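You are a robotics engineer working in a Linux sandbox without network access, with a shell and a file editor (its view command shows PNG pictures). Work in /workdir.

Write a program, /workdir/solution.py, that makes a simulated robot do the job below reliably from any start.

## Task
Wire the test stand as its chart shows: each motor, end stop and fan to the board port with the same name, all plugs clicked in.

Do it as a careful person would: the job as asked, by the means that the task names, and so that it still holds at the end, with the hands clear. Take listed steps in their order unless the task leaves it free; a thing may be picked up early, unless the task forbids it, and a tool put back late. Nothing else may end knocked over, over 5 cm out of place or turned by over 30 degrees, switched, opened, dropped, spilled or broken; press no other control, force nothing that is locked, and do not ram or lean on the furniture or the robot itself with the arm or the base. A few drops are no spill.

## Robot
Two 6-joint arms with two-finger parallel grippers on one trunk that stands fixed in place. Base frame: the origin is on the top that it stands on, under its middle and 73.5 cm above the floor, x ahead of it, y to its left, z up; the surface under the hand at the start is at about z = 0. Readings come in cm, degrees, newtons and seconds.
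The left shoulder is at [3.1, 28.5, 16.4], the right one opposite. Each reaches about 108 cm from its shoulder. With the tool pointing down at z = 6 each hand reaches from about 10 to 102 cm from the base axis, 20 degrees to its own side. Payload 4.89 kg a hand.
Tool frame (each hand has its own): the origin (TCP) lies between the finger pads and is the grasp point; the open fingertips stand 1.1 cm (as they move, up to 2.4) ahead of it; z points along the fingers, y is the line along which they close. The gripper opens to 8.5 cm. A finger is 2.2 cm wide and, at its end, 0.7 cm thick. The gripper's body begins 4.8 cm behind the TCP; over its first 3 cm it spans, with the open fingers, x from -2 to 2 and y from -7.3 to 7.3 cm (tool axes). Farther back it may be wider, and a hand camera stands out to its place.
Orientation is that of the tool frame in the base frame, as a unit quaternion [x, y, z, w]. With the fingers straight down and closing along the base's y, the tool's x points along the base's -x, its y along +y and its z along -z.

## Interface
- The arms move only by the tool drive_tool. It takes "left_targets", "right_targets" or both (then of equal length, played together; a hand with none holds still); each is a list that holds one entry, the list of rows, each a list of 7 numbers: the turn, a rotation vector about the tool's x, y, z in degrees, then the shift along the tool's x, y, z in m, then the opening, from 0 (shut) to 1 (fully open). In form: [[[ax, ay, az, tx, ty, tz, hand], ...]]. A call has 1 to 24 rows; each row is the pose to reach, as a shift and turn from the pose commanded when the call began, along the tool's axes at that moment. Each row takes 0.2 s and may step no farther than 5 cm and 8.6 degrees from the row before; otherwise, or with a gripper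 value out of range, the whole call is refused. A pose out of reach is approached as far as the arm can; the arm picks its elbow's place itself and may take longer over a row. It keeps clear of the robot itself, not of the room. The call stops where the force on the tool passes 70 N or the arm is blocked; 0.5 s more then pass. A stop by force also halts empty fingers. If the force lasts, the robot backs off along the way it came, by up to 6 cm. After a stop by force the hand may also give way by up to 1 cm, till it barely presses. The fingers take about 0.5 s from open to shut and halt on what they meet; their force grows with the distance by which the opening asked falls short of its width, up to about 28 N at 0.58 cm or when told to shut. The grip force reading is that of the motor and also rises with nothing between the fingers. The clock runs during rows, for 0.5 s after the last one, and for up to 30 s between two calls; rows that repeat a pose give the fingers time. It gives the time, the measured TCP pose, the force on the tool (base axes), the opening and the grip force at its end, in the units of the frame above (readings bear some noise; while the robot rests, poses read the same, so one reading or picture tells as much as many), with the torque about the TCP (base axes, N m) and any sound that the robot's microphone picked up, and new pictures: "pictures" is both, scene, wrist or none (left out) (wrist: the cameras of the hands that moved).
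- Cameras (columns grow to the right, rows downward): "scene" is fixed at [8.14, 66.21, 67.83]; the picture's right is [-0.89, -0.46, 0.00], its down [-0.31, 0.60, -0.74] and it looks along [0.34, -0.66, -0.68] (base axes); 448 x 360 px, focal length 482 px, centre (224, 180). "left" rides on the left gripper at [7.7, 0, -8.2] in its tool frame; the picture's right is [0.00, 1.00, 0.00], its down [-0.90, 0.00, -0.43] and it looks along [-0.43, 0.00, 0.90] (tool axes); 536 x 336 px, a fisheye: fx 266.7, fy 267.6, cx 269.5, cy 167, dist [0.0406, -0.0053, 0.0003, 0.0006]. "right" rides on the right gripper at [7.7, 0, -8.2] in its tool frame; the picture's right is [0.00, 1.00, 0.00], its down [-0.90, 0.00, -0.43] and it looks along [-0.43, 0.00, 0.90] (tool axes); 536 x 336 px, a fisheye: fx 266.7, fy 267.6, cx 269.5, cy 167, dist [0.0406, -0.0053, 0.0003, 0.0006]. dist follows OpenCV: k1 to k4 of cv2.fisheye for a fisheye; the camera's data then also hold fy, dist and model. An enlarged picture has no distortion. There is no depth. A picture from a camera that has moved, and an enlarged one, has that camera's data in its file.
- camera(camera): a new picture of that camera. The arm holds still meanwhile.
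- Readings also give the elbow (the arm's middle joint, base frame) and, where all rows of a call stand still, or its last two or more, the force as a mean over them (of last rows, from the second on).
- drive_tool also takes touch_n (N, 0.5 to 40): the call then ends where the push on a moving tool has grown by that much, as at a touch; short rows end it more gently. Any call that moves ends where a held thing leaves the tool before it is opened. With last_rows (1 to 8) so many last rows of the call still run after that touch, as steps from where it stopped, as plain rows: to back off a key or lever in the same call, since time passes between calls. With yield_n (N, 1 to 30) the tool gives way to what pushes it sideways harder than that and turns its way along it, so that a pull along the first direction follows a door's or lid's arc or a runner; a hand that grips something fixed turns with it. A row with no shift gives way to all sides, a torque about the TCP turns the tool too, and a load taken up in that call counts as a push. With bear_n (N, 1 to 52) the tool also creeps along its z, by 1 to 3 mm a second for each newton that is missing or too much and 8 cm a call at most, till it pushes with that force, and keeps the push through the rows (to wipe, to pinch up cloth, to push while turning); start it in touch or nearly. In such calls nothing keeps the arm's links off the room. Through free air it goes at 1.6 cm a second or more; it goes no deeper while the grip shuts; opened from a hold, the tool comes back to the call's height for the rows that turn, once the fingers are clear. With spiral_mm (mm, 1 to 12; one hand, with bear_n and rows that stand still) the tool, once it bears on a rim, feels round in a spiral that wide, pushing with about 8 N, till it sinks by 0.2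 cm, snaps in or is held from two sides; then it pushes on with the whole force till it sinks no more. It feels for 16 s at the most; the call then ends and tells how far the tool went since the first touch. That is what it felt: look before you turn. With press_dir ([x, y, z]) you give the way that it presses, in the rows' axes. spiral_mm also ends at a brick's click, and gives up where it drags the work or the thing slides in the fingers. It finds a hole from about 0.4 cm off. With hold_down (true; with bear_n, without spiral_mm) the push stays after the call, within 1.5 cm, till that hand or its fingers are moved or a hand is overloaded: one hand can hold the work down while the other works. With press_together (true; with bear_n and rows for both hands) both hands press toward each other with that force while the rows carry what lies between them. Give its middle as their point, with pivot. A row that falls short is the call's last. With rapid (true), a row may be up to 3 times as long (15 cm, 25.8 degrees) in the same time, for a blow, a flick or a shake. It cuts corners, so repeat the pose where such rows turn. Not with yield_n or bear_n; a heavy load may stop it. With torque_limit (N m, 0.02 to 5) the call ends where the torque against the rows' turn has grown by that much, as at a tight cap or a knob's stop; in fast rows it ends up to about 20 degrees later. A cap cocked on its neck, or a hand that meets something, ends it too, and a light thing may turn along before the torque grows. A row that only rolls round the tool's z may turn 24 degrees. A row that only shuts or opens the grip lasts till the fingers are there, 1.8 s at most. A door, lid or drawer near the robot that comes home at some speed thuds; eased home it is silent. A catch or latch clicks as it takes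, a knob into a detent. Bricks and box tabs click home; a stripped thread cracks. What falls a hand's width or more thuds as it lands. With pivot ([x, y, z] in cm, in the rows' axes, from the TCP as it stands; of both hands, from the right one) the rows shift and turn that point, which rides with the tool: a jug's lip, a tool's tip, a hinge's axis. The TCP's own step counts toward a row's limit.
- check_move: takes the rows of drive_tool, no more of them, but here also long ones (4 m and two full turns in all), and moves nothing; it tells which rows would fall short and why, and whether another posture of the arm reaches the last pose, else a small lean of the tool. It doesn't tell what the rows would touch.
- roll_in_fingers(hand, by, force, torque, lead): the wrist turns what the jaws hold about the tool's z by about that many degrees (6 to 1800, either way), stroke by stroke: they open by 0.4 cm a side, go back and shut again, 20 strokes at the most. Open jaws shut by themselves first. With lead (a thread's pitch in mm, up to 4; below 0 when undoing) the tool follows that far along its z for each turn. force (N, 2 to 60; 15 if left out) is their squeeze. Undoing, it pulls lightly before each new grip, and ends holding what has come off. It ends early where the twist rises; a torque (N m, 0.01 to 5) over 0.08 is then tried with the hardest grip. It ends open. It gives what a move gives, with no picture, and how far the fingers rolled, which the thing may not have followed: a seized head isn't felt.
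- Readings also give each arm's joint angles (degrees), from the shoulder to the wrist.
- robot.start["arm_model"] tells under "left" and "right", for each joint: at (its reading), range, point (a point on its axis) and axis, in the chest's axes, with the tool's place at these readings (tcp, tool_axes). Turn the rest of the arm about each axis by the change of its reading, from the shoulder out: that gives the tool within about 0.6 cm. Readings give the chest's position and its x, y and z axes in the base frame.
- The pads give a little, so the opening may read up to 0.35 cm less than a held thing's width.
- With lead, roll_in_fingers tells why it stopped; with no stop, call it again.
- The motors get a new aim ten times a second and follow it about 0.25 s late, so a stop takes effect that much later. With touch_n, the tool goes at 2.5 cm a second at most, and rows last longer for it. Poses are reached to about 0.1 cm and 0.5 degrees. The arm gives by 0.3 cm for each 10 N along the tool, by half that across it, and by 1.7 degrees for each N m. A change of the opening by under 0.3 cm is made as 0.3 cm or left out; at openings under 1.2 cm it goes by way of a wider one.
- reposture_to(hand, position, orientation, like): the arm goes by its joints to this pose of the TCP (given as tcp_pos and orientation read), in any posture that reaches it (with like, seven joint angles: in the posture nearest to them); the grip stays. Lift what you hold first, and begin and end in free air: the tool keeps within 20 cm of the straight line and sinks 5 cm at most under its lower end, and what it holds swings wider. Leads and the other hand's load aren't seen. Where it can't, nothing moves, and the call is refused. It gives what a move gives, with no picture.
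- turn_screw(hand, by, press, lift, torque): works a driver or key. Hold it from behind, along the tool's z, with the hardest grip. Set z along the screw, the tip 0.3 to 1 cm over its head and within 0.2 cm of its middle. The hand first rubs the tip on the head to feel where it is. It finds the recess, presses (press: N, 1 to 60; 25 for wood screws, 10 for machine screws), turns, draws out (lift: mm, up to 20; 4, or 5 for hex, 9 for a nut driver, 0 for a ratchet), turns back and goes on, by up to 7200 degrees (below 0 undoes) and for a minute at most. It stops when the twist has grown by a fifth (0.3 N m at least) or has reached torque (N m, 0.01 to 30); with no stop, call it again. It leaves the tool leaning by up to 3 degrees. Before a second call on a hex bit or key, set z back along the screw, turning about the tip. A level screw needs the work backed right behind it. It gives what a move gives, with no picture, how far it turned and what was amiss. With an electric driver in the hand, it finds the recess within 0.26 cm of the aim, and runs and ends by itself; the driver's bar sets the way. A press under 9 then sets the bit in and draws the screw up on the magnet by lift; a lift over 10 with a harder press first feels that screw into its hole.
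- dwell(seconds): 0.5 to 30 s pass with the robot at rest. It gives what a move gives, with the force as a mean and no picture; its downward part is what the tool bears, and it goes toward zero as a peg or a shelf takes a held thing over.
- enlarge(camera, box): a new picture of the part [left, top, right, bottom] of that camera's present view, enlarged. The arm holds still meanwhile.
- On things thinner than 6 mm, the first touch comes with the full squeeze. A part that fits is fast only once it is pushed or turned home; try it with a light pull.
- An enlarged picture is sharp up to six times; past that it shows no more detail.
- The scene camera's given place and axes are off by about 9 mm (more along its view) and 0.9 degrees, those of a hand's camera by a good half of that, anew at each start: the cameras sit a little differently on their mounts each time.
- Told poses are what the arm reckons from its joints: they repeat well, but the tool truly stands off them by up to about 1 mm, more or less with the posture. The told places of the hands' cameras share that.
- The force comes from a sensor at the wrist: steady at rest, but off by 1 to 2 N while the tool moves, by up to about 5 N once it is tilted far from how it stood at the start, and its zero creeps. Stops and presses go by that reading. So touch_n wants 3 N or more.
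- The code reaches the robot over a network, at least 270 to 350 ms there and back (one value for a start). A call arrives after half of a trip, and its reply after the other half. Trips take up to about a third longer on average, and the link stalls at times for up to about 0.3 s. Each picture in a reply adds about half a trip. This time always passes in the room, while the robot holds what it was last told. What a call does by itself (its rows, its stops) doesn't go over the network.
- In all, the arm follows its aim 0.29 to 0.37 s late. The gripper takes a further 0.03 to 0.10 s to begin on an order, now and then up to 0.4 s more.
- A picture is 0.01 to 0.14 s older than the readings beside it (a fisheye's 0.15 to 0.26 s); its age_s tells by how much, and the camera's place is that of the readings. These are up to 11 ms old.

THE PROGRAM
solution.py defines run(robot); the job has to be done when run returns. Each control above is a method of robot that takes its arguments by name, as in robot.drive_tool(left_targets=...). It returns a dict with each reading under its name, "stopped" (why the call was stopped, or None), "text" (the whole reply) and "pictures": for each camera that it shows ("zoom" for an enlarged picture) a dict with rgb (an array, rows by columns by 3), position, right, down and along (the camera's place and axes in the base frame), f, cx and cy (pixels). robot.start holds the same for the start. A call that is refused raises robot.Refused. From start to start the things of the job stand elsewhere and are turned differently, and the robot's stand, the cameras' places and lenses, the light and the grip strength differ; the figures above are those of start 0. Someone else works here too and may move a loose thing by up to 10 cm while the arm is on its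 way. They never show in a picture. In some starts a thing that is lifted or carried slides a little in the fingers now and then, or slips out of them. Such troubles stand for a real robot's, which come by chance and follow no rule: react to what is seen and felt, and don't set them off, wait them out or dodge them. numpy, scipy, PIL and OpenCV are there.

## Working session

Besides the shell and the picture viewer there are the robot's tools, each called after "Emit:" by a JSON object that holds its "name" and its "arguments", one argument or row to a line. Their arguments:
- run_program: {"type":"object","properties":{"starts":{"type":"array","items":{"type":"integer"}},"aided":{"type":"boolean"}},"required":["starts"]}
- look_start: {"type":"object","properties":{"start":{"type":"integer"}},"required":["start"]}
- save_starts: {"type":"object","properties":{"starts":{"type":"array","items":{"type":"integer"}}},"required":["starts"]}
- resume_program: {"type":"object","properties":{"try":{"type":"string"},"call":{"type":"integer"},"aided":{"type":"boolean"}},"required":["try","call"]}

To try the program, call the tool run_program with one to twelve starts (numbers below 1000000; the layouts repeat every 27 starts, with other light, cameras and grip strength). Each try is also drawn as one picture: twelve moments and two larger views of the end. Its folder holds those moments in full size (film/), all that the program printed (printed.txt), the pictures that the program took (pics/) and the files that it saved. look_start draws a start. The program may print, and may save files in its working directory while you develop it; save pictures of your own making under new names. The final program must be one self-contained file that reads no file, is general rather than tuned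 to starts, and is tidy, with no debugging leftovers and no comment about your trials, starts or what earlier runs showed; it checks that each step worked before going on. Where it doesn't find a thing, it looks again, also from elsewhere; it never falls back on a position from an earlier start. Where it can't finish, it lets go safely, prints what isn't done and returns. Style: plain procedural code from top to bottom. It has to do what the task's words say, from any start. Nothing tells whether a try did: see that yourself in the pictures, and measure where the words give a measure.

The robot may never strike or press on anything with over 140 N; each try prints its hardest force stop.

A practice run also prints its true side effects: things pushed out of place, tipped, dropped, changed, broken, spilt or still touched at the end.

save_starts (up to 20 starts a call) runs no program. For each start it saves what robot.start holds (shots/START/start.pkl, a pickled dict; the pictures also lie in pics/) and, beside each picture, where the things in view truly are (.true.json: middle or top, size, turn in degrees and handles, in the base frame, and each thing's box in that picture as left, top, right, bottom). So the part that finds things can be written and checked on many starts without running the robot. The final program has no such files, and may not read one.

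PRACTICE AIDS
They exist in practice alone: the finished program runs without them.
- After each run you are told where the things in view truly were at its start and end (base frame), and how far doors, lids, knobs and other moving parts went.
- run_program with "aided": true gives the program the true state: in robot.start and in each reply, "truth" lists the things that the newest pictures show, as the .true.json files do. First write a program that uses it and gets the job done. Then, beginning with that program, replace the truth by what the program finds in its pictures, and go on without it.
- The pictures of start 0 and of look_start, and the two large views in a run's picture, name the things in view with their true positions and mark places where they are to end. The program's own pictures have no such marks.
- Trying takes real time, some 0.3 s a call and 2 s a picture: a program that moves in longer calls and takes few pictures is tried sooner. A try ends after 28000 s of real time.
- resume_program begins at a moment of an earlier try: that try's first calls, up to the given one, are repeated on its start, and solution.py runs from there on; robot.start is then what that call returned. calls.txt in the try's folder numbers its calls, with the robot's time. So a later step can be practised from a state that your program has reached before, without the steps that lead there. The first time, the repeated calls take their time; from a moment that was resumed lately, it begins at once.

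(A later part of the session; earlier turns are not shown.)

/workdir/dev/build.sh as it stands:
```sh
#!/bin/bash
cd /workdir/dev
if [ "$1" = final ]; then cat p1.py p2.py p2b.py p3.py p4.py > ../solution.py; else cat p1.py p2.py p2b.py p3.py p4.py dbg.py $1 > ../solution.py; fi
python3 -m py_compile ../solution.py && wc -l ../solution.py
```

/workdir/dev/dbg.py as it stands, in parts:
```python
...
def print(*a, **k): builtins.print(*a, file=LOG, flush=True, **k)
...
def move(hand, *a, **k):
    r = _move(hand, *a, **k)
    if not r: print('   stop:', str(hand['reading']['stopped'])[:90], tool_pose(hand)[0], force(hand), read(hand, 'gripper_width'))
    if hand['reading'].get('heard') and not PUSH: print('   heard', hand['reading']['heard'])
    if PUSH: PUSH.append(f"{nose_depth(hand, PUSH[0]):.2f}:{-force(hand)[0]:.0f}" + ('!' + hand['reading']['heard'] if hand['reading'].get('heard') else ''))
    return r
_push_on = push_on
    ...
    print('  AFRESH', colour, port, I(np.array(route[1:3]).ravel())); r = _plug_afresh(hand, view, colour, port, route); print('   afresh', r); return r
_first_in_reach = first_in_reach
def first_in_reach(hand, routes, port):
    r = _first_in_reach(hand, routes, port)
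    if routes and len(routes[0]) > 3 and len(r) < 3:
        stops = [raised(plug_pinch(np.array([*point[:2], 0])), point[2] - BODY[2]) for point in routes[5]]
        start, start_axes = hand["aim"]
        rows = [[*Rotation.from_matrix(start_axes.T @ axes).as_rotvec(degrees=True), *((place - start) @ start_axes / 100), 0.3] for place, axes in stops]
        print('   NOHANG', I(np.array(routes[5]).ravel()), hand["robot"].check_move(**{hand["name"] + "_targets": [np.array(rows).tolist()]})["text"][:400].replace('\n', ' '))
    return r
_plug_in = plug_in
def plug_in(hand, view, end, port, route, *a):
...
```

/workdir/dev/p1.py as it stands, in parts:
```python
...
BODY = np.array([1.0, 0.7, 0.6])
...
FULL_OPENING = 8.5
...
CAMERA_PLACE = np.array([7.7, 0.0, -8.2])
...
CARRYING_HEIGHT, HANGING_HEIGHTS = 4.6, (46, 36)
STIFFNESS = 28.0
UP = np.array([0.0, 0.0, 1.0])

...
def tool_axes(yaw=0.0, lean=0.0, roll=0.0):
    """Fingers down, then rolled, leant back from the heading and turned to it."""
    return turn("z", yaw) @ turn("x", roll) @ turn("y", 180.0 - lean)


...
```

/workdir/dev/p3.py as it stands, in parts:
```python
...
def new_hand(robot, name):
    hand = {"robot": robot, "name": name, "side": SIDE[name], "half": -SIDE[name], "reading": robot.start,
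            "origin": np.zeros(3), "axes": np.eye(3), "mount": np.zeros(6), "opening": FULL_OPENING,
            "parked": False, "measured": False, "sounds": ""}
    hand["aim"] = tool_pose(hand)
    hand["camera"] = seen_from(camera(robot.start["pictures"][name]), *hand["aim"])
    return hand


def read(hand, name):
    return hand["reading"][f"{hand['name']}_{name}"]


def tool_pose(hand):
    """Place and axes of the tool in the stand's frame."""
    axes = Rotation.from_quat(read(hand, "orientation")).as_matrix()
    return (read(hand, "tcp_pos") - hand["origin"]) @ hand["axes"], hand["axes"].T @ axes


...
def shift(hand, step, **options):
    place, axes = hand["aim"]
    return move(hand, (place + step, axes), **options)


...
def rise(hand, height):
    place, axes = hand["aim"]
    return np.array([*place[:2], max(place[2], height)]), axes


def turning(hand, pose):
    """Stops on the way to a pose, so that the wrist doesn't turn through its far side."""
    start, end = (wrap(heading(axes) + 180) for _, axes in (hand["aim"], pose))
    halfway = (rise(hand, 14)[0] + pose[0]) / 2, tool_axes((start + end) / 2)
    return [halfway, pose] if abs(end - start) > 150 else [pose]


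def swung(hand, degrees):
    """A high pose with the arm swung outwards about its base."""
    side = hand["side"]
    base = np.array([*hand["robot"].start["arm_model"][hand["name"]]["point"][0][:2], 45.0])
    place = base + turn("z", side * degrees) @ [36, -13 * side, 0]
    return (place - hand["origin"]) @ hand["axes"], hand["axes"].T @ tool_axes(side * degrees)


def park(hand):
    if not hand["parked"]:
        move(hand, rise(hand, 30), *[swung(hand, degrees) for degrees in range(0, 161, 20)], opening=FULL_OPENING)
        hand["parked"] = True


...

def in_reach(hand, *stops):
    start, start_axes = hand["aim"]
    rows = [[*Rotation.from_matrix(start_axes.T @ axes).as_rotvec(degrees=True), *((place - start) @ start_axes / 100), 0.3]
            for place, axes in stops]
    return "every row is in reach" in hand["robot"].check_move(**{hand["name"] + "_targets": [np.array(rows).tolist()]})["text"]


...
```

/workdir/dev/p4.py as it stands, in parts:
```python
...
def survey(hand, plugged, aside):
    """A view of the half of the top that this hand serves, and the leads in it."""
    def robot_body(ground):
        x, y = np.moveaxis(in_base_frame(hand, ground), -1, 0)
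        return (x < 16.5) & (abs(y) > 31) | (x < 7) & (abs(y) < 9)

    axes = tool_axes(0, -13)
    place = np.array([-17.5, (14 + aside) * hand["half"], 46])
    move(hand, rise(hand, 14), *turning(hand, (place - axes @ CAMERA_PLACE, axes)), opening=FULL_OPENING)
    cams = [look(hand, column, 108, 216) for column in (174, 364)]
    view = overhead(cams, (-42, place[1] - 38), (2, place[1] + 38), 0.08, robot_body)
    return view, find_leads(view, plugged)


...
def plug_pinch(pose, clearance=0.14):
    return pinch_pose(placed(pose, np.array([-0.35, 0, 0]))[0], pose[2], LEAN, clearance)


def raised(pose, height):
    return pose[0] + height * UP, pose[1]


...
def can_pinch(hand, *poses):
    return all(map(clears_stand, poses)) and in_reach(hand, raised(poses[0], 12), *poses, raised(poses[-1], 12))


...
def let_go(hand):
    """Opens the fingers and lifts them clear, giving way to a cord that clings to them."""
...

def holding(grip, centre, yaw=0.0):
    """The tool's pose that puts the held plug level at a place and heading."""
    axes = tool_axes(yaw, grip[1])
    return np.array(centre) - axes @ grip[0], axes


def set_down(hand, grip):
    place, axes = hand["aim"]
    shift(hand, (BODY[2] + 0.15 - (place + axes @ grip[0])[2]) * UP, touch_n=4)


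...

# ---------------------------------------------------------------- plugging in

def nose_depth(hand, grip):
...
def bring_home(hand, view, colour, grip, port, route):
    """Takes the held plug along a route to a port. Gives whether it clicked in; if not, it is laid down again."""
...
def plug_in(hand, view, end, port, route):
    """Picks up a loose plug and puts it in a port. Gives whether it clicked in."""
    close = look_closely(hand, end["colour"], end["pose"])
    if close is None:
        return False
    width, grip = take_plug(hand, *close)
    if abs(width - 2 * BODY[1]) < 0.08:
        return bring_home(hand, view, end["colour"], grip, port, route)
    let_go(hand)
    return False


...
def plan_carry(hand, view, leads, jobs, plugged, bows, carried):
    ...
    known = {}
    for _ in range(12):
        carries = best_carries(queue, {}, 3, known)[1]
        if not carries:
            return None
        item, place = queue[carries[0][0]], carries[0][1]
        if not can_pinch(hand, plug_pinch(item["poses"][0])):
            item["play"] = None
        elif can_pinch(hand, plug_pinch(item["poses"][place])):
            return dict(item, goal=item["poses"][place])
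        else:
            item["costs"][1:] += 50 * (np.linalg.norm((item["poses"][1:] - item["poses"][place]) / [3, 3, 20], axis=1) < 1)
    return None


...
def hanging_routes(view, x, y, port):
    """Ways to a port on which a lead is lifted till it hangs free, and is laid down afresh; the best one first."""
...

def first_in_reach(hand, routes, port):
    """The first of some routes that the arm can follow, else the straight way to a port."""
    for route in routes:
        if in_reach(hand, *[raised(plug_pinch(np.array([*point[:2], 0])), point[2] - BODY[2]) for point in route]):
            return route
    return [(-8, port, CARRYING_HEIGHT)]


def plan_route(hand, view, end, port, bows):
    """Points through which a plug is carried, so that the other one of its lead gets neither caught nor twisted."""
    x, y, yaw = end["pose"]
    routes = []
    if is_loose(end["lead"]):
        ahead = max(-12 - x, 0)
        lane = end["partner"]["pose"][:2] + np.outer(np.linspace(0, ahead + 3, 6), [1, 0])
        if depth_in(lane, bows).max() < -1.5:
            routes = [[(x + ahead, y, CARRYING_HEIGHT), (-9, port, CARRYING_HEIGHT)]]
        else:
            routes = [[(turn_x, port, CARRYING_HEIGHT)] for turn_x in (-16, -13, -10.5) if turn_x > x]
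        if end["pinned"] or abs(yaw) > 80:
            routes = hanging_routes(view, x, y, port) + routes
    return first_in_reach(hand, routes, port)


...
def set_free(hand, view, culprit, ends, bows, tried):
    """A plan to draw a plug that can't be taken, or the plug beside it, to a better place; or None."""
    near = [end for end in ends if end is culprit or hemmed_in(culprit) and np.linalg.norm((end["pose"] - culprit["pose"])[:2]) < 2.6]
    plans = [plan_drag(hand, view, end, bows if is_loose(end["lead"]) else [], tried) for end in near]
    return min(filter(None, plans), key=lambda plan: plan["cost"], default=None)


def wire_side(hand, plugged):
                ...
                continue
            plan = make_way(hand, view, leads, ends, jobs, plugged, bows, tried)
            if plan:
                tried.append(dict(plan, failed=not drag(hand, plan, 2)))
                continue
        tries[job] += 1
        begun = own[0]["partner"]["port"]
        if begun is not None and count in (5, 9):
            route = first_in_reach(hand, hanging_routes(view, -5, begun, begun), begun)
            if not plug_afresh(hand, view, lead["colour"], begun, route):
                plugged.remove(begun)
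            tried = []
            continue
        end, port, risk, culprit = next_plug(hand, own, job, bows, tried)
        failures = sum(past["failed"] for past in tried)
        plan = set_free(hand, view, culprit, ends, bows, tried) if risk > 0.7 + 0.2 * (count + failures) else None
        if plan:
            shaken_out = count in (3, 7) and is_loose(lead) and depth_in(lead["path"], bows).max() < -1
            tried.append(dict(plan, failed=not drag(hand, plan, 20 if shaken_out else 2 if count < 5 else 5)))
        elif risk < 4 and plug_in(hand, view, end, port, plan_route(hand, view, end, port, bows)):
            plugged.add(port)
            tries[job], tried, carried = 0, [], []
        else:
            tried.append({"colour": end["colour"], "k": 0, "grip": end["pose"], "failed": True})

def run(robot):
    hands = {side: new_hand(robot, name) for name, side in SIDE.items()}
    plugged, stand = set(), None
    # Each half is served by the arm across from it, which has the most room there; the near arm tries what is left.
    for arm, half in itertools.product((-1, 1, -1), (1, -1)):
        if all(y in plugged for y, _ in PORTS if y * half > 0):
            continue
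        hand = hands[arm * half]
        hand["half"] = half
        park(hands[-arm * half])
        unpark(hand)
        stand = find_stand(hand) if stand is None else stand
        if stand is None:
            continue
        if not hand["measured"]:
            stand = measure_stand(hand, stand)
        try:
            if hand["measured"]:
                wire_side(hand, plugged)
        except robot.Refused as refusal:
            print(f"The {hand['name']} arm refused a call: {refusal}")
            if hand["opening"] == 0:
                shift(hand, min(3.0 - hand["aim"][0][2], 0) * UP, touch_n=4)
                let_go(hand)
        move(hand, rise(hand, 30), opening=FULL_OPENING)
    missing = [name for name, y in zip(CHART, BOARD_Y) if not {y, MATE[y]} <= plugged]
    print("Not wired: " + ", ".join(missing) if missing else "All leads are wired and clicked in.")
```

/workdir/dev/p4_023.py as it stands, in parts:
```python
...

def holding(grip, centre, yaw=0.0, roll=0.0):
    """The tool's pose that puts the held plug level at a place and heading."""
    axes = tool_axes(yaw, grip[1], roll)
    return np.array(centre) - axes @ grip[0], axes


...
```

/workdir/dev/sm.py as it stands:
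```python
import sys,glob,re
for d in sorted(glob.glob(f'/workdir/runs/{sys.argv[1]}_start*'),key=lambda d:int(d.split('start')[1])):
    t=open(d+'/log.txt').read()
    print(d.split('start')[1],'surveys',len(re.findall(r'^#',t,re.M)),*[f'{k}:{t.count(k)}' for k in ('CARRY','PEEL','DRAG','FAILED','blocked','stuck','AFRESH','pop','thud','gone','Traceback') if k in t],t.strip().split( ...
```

View /workdir/v/a.png

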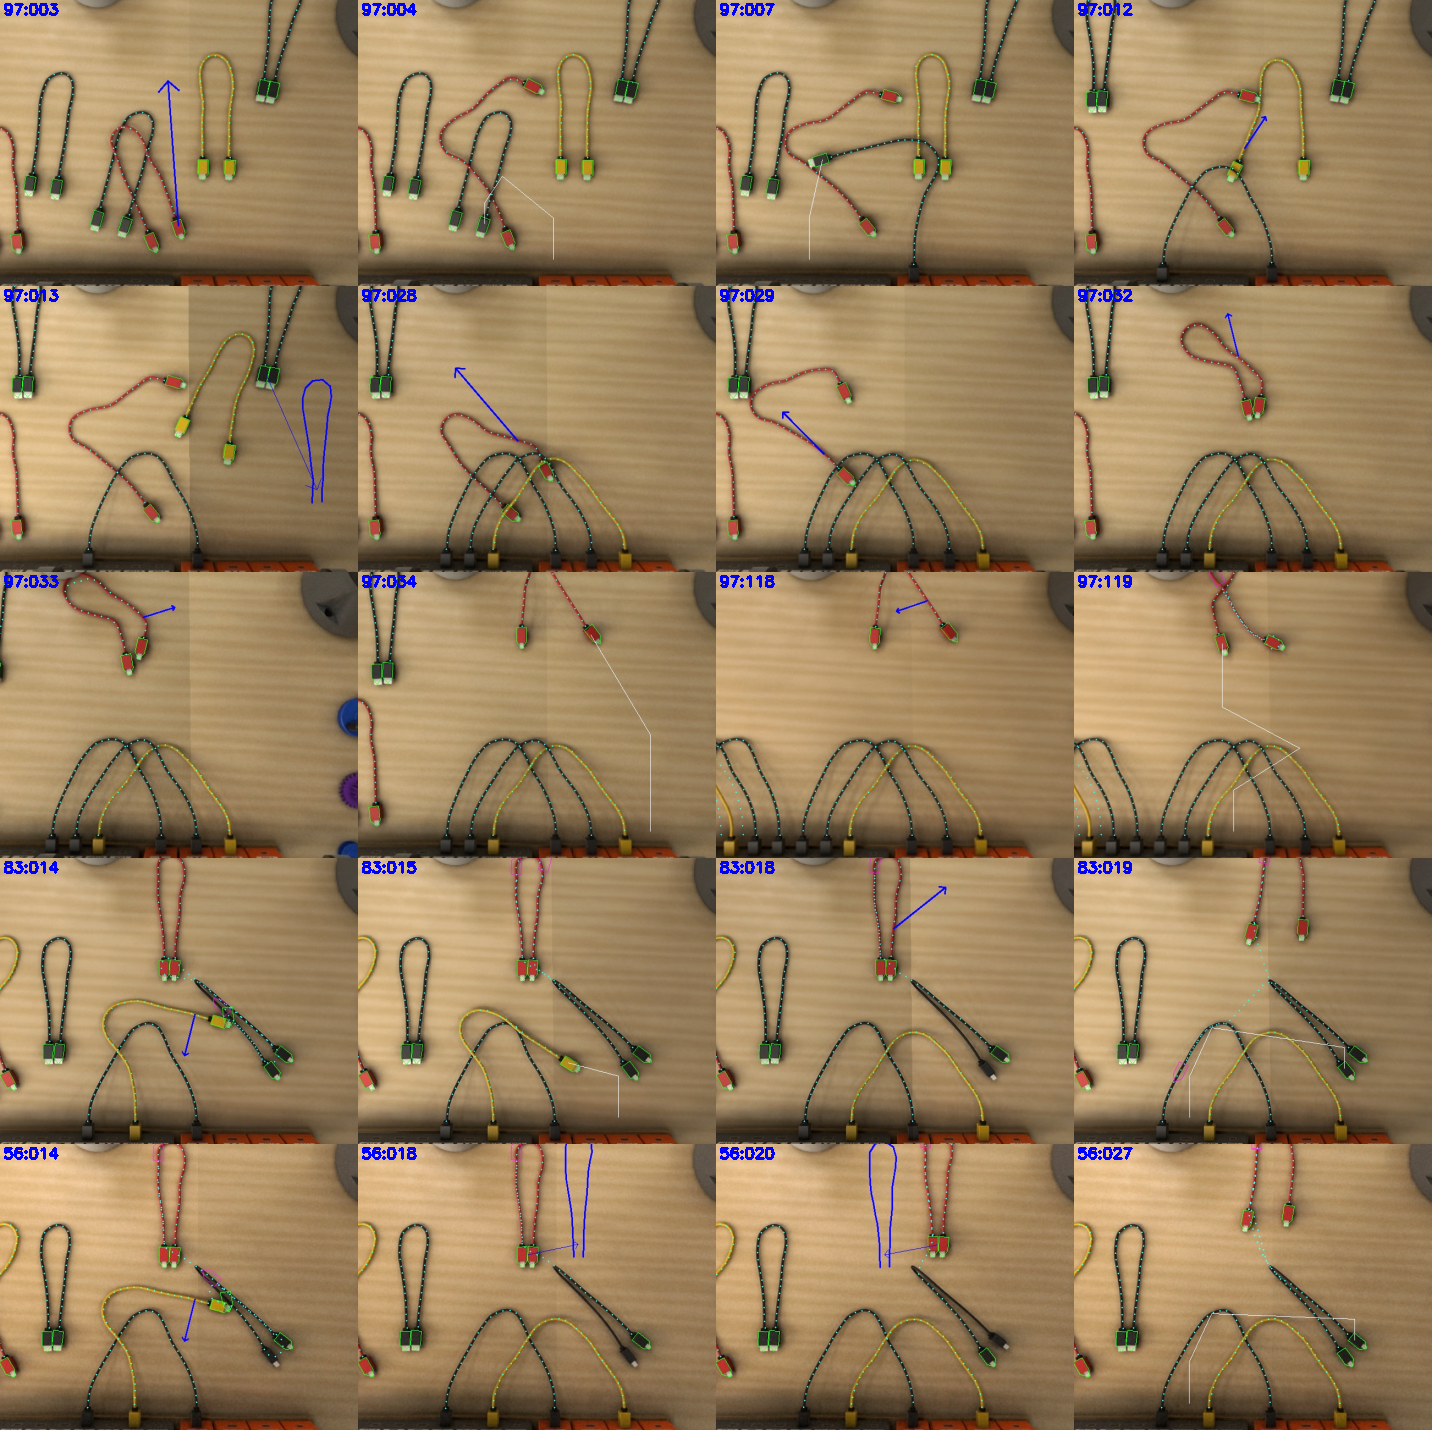

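```bash
cd /workdir; sed -n '/^#61 /,/^#67 /p' runs/032_start104/log.txt | cut -c1-160 | uniq -c | head -50; sed -n '/^#71 /,/^#73 /p;/^#78 /,$p' runs/032_start104/log.txt | cut -c1-190 | uniq -c | head -60; cat runs/032_start104/printed.txt | tail -5
```

```text
      1 #61 t=1307 r [-23 -7 82] [-12 -15 20]
      1    job -11.2 1.2:[-23 -7 82]>-11.2
      1    plan r [-12 -15 20] c2k8
      1   DRAG [-17 -17 -157] [-26 -20 -157]
      1    pinch 0.24 z2.44
      1 #62 t=1345 r [-21 -18 12] [-25 -9 40]
      1    job -11.2 0.0:[-21 -18 12]>-30.4
      1   PLUG red [-21 -18 12] -30.4
      1    pinch 1.4 z2.66
      1    stop: None [-20.28 -21.68   6.13] [-0.8  0.7 -0.6] 1.4
      1    stop: None [-20.44 -21.67   5.38] [-0.2  0.5 -0.2] 4.0
      1    FAILED
      1 #64 t=1382 r [-19 -22 0] [-25 -9 42]
      1    job -11.2 0.0:[-19 -22 0]>-30.4
      1   PLUG red [-19 -22 0] -30.4
      1    pinch 1.4 z2.72
      1    stop: None [-19.36 -24.03   6.2 ] [-0.4  0.3 -0.3] 1.4
      1    stop: None [-19.55 -24.04   5.48] [-0.5  0.1 -0.5] 4.0
      1    stop: None [-19.55 -24.04   5.48] [-0.5  0.  -0.7] 4.0
      1    stop: None [-19.55 -24.04   5.48] [-0.3 -0.4 -0.6] 4.0
      1    stop: None [-19.55 -24.04   5.48] [-0.3 -0.1 -0.3] 4.0
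      1    stop: None [-19.55 -24.04   5.48] [-0.4 -0.1 -0.5] 4.0
      1    stop: None [-19.55 -24.04   5.48] [-0.3  0.3 -0.5] 4.0
      1    stop: None [-19.55 -24.04   5.48] [-0.1 -0.2 -0.3] 4.0
      1    FAILED
      1    stop: None [-19.55 -24.04   5.48] [-0.1  0.1 -0.5] 8.47
      1 #66 t=1419 
      1    stop: None [-19.55 -24.04   5.48] [-0.1  0.2 -0.4] 8.47
      1 #67 t=1423 
      1 #71 t=1440 
      1    stop: None [-19.55 -24.04   5.48] [ 0.1  0.1 -0.6] 8.47
      1    stop: None [-19.55 -24.04   5.48] [-0.7  0.5 -0.6] 8.47
      1    stop: None [-66.24 -54.88  44.98] [ 0.1  0.1 -0.7] 8.52
      1    stop: None [-55.31 -46.83  43.24] [-0.4  0.1 -0.2] 8.52
      1 #72 t=1449 
      1    stop: None [-54.4  -46.47  43.1 ] [-0.2 -0.1 -0.4] 8.52
      1 #73 t=1453 
      1 #78 t=1474 
      1    stop: None [-50.05 -44.45  42.64] [-0.1  0.3  0. ] 8.52
      1    stop: None [-42.67  44.53  29.55] [-0.5 -0.2 -0.3] 8.47
      1 #79 t=1490 r [-18 -24 -10] [-25 -9 47]
      1    job -11.2 0.0:[-25 -9 47]>-11.2
      1   PLUG red [-25 -9 47] -11.2
      1    pinch 1.4 z2.67
      1    held 81 0.00,0.20,0.14 p3 q0.83
      1    port 0.10,0.08 q0.91
      1    push clicked -0.08:1 0.11:3 0.23:8 0.34:10 0.63:10 0.77:10!snap 0.77:1 [-1.2 -0.1 -0.8]
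      1 #82 t=1548 r -11.2 [-18 -25 -95]
      1    job -11.2 8.0:[-18 -25 -95]>-30.4
      1    plan r [-18 -25 -95] c4k8
      1   DRAG [-17 -19 92] [-17 -13 92]
      1    stop: stopped in row 2 (left hand): the force on the tool changed by as much as was asked; the c [-17.22 -19.08   2.46] [-0.1 -0.1  0.4] 1.51
      1    pinch 0.2 z2.46
      1 #83 t=1589 r [-17 -19 -100] -11.2
      1    job -11.2 0.0:[-17 -19 -100]>-30.4
      1   PLUG red [-17 -19 -100] -30.4
      1    stop: None [-11.95 -16.36  31.65] [-0.3  0.4 -0.3] 8.52
      1    stop: None [-12.01 -16.36  31.49] [-0.7  0.  -0.3] 2.33
      1    pinch 0.0 z31.49
      1    stop: None [-12.47 -16.34  35.61] [-0.5 -0.3 -0.6] 4.04
      1    stop: None [-12.78 -16.59  35.35] [-0.4  0.4 -0.4] 4.04
      1    stop: None [-12.76 -16.55  35.67] [-0.4  0.2 -0.5] 4.04
      1    FAILED
      1 #85 t=1611 r [-17 -19 -98] -11.2
      1    job -11.2 0.6:[-17 -19 -98]>-30.4
      1   PLUG red [-17 -19 -98] -30.4
      1    stop: None [-12.05 -16.39  31.54] [-0.3  0.2 -0.1] 8.52
      1    stop: None [-12.18 -16.44  31.21] [-0.6  0.4 -0.2] 2.33
      1    pinch 0.0 z31.21
      1    stop: None [-12.47 -16.39  35.69] [-0.6  0.  -0.6] 4.04
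      1    FAILED
      1    stop: None [-15.03 -16.3   36.15] [ -3.99   4.5  -11.9 ] 8.36
      1 #87 t=1630 r [-17 -19 -100] -11.2
      1    job -11.2 1.2:[-17 -19 -100]>-30.4
      1   PLUG red [-17 -19 -100] -30.4
      1    stop: stopped in row 3 (right hand): the arm was blocked (forearm on the other arm); the command [-14.07 -17.96  33.78] [ 0.   0.4 -1.1] 8.52
      1    pinch 1.4 z2.77
      1    held 89 0.00,0.21,0.16 p3 q0.85
      1    port 0.10,0.08 q0.95
      1    push clicked -0.09:2 0.04:6 0.08:10 0.20:14 0.28:17 0.55:16 0.70:17!snap 0.70:3 [-3.4  3.9  2.5]
      1    stop: None [ -2.24 -30.54   8.93] [-0.1  0.1 -1. ] 4.0
      1    stop: None [ -2.97 -30.04   9.26] [ 0.   0.2 -0.7] 4.0
      1    stop: None [ -2.97 -30.04   9.27] [ 0.2  0.2 -0.9] 8.52
      1 All leads are wired and clicked in.
```

View /workdir/runs/032_start104/film.png

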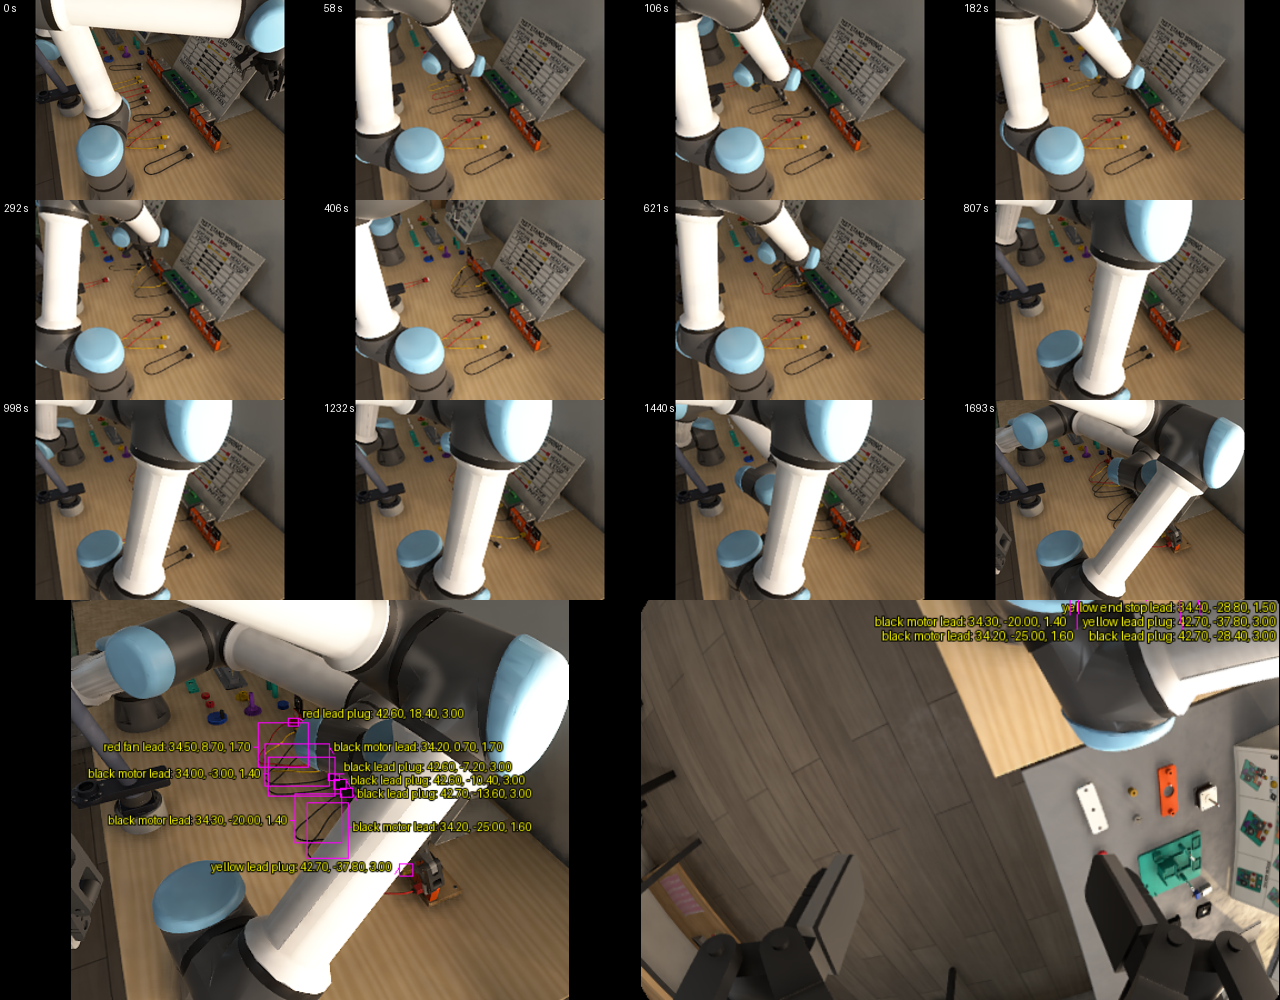

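```bash
cd /workdir/dev; python3 - <<'E'
def rep(a,b,n=1):
    global s
    assert s.count(a)==n,(a,s.count(a))
    s=s.replace(a,b)
s=open('p3.py').read()
rep('''def swung(hand, degrees):''','''def travel(hand, pose, opening):
    """Goes up and over to a pose in free air. If the arm is held up, it draws towards the middle and tries again."""
    for _ in range(4):
        if move(hand, rise(hand, 14), *turning(hand, pose), opening=opening):
            return True
        x, y, _ = hand["aim"][0]
        if np.linalg.norm(hand["aim"][0] - pose[0]) < 4:
            break
        shift(hand, np.array([np.clip(-9 - x, -2, 2), np.clip(-y, -5, 5), 0]), touch_n=6)
    return False


def swung(hand, degrees):''')
a=s.index('def park(hand)'); b=s.index('def in_reach')
s=s[:a]+'''def is_parked(hand):
    return np.linalg.norm(tool_pose(hand)[0] - swung(hand, PARKING_ANGLE)[0]) < 10


def park(hand):
    """Swings an arm out of the other one's way. Gives whether it is there."""
    if not is_parked(hand) and travel(hand, swung(hand, 0), FULL_OPENING):
        move(hand, *[swung(hand, degrees) for degrees in range(20, PARKING_ANGLE + 1, 20)])
    return is_parked(hand)


def unpark(hand):
    if is_parked(hand):
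        move(hand, *[swung(hand, degrees) for degrees in range(PARKING_ANGLE - 20, -1, -20)])


'''+s[b:]
rep('''"parked": False, ''','')
open('p3.py','w').write(s)
s=open('p1.py').read()
rep('''STIFFNESS = 28.0
''','''PARKING_ANGLE = 160
STIFFNESS = 28.0
''')
open('p1.py','w').write(s)
s=open('p4.py').read()
rep('''    move(hand, rise(hand, 14), *turning(hand, (place - axes @ CAMERA_PLACE, axes)), opening=FULL_OPENING)
''','''    travel(hand, (place - axes @ CAMERA_PLACE, axes), FULL_OPENING)
''')
rep('''def holding(grip, centre, yaw=0.0):''','''def holding(grip, centre, yaw=0.0, roll=0.0):''')
rep('''axes = tool_axes(yaw, grip[1])''','''axes = tool_axes(yaw, grip[1], roll)''')
rep('''# ---------------------------------------------------------------- plugging in
''','''def roll_over(hand, grip, pose):
    """Lifts a lead by a plug that lay on its side, and lowers it with the plug tipped, so that both fall flat."""
    x, y, yaw = pose
    for height, inward, roll in itertools.product((24, 12), (0, 5), (52, -52)):
        spot = [np.clip(x, -24, -9), y - inward * np.sign(y)]
        stops = [holding(grip, [x, y, 4], yaw), holding(grip, [*spot, height], yaw),
                 holding(grip, [*spot, height], yaw, roll), holding(grip, [*spot, 2], yaw, roll)]
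        if can_pinch(hand, *stops):
            return move(hand, *stops, touch_n=5) or set_down(hand, grip)


# ---------------------------------------------------------------- plugging in
''')
rep('''        return bring_home(hand, view, end["colour"], grip, port, route)
    let_go(hand)''','''        return bring_home(hand, view, end["colour"], grip, port, route)
    if 1 < width < 2:
        roll_over(hand, grip, close[1])
    let_go(hand)''')
rep('''def first_in_reach(hand, routes, port):
    """The first of some routes that the arm can follow, else the straight way to a port."""
    for route in routes:
        if in_reach(hand, *[raised(plug_pinch(np.array([*point[:2], 0])), point[2] - BODY[2]) for point in route]):
            return route
    return [(-8, port, CARRYING_HEIGHT)]
''','''def first_in_reach(hand, x, y, routes):
    """The first of some routes that the arm can follow from a place, else the last one."""
    for route in routes[:-1]:
        points = np.array([(x, y, 14), (x, y, CARRYING_HEIGHT), *route])
        points = np.linspace(points[:-1], points[1:], 3, endpoint=False).transpose(1, 0, 2).reshape(-1, 3)
        if in_reach(hand, *[raised(plug_pinch(np.array([*point[:2], 0])), point[2] - BODY[2]) for point in [*points, route[-1]]]):
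            return route
    return routes[-1]


def plain_routes(x, y, port):
    """The straight way to a port, and one that keeps nearer to the stand."""
    return [[(-8, port, CARRYING_HEIGHT)], [(max(x, -8), y, CARRYING_HEIGHT), (-7, port, CARRYING_HEIGHT)]]
''')
rep('''    return first_in_reach(hand, routes, port)''','''    return first_in_reach(hand, x, y, routes + plain_routes(x, y, port))''')
rep('''            route = first_in_reach(hand, hanging_routes(view, -5, begun, begun), begun)
''','''            route = first_in_reach(hand, -5, begun, hanging_routes(view, -5, begun, begun) + plain_routes(-5, begun, begun))
''')
rep('''        elif can_pinch(hand, plug_pinch(item["poses"][place])):''','''        elif can_pinch(hand, plug_pinch(item["poses"][0]), plug_pinch(item["poses"][place])):''')
rep('''        failures = sum(past["failed"] for past in tried)
        plan = set_free(hand, view, culprit, ends, bows, tried) if risk > 0.7 + 0.2 * (count + failures) else None
''','''        drags = max(count - sum("poses" not in past for past in tried), 0)
        plan = set_free(hand, view, culprit, ends, bows, tried) if risk > 0.7 + 0.3 * drags else None
''')
rep('''        hand["half"] = half
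        park(hands[-arm * half])
        unpark(hand)
''','''        hand["half"] = half
        if not park(hands[-arm * half]):
            continue
        unpark(hand)
''')
rep('''        move(hand, rise(hand, 30), opening=FULL_OPENING)
    missing''','''        travel(hand, swung(hand, 0), FULL_OPENING)
    missing''')
open('p4.py','w').write(s)
s=open('dbg.py').read()
a=s.index('_first_in_reach = '); b=s.index('_plug_in = ')
s=s[:a]+'''_first_in_reach = first_in_reach
def first_in_reach(hand, x, y, routes):
    r = _first_in_reach(hand, x, y, routes)
    if len(routes[0]) > 3 and len(r) < 3: print('   NOHANG')
    if r is routes[-1]: print('   LASTROUTE')
    return r
_roll_over = roll_over
def roll_over(hand, grip, pose):
    r = _roll_over(hand, grip, pose); print('   ROLL', r); return r
'''+s[b:]
rep("""read(hand, 'gripper_width'))
    if hand['reading'].get('heard') and""","""read(hand, 'gripper_width'))
    if not r and not hand['reading']['stopped']: print('   why', hand['reading']['text'].split('\\n')[0][:140].replace('[', '(').replace(']', ')'))
    if hand['reading'].get('heard') and""")
open('dbg.py','w').write(s)
E
sed -i "s/'AFRESH'/'AFRESH','ROLL','NOHANG','LASTROUTE','was blocked'/" sm.py; grep -n "parked" p3.py p4.py; sed -n '/^def travel/,/^def in_reach/p' p3.py
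```

```text
p3.py:138:def is_parked(hand):
p3.py:144:    if not is_parked(hand) and travel(hand, swung(hand, 0), FULL_OPENING):
p3.py:146:    return is_parked(hand)
p3.py:150:    if is_parked(hand):
def travel(hand, pose, opening):
    """Goes up and over to a pose in free air. If the arm is held up, it draws towards the middle and tries again."""
    for _ in range(4):
        if move(hand, rise(hand, 14), *turning(hand, pose), opening=opening):
            return True
        x, y, _ = hand["aim"][0]
        if np.linalg.norm(hand["aim"][0] - pose[0]) < 4:
            break
        shift(hand, np.array([np.clip(-9 - x, -2, 2), np.clip(-y, -5, 5), 0]), touch_n=6)
    return False


def swung(hand, degrees):
    """A high pose with the arm swung outwards about its base."""
    side = hand["side"]
    base = np.array([*hand["robot"].start["arm_model"][hand["name"]]["point"][0][:2], 45.0])
    place = base + turn("z", side * degrees) @ [36, -13 * side, 0]
    return (place - hand["origin"]) @ hand["axes"], hand["axes"].T @ tool_axes(side * degrees)


def is_parked(hand):
    return np.linalg.norm(tool_pose(hand)[0] - swung(hand, PARKING_ANGLE)[0]) < 10


def park(hand):
    """Swings an arm out of the other one's way. Gives whether it is there."""
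    if not is_parked(hand) and travel(hand, swung(hand, 0), FULL_OPENING):
        move(hand, *[swung(hand, degrees) for degrees in range(20, PARKING_ANGLE + 1, 20)])
    return is_parked(hand)


def unpark(hand):
    if is_parked(hand):
        move(hand, *[swung(hand, degrees) for degrees in range(PARKING_ANGLE - 20, -1, -20)])


def in_reach(hand, *stops):
```

```bash
cd /workdir; wc -l dev/p*.py dev/dbg.py; cat build.sh
```

```text
   260 dev/p1.py
   191 dev/p2.py
   163 dev/p2_old.py
    64 dev/p2b.py
   194 dev/p3.py
   724 dev/p4.py
   329 dev/p4_015.py
   502 dev/p4_017.py
   654 dev/p4_020.py
   658 dev/p4_021.py
   670 dev/p4_023.py
   703 dev/p4_032.py
   212 dev/p4_old.py
   126 dev/dbg.py
  5450 totalcat: build.sh: No such file or directory
```

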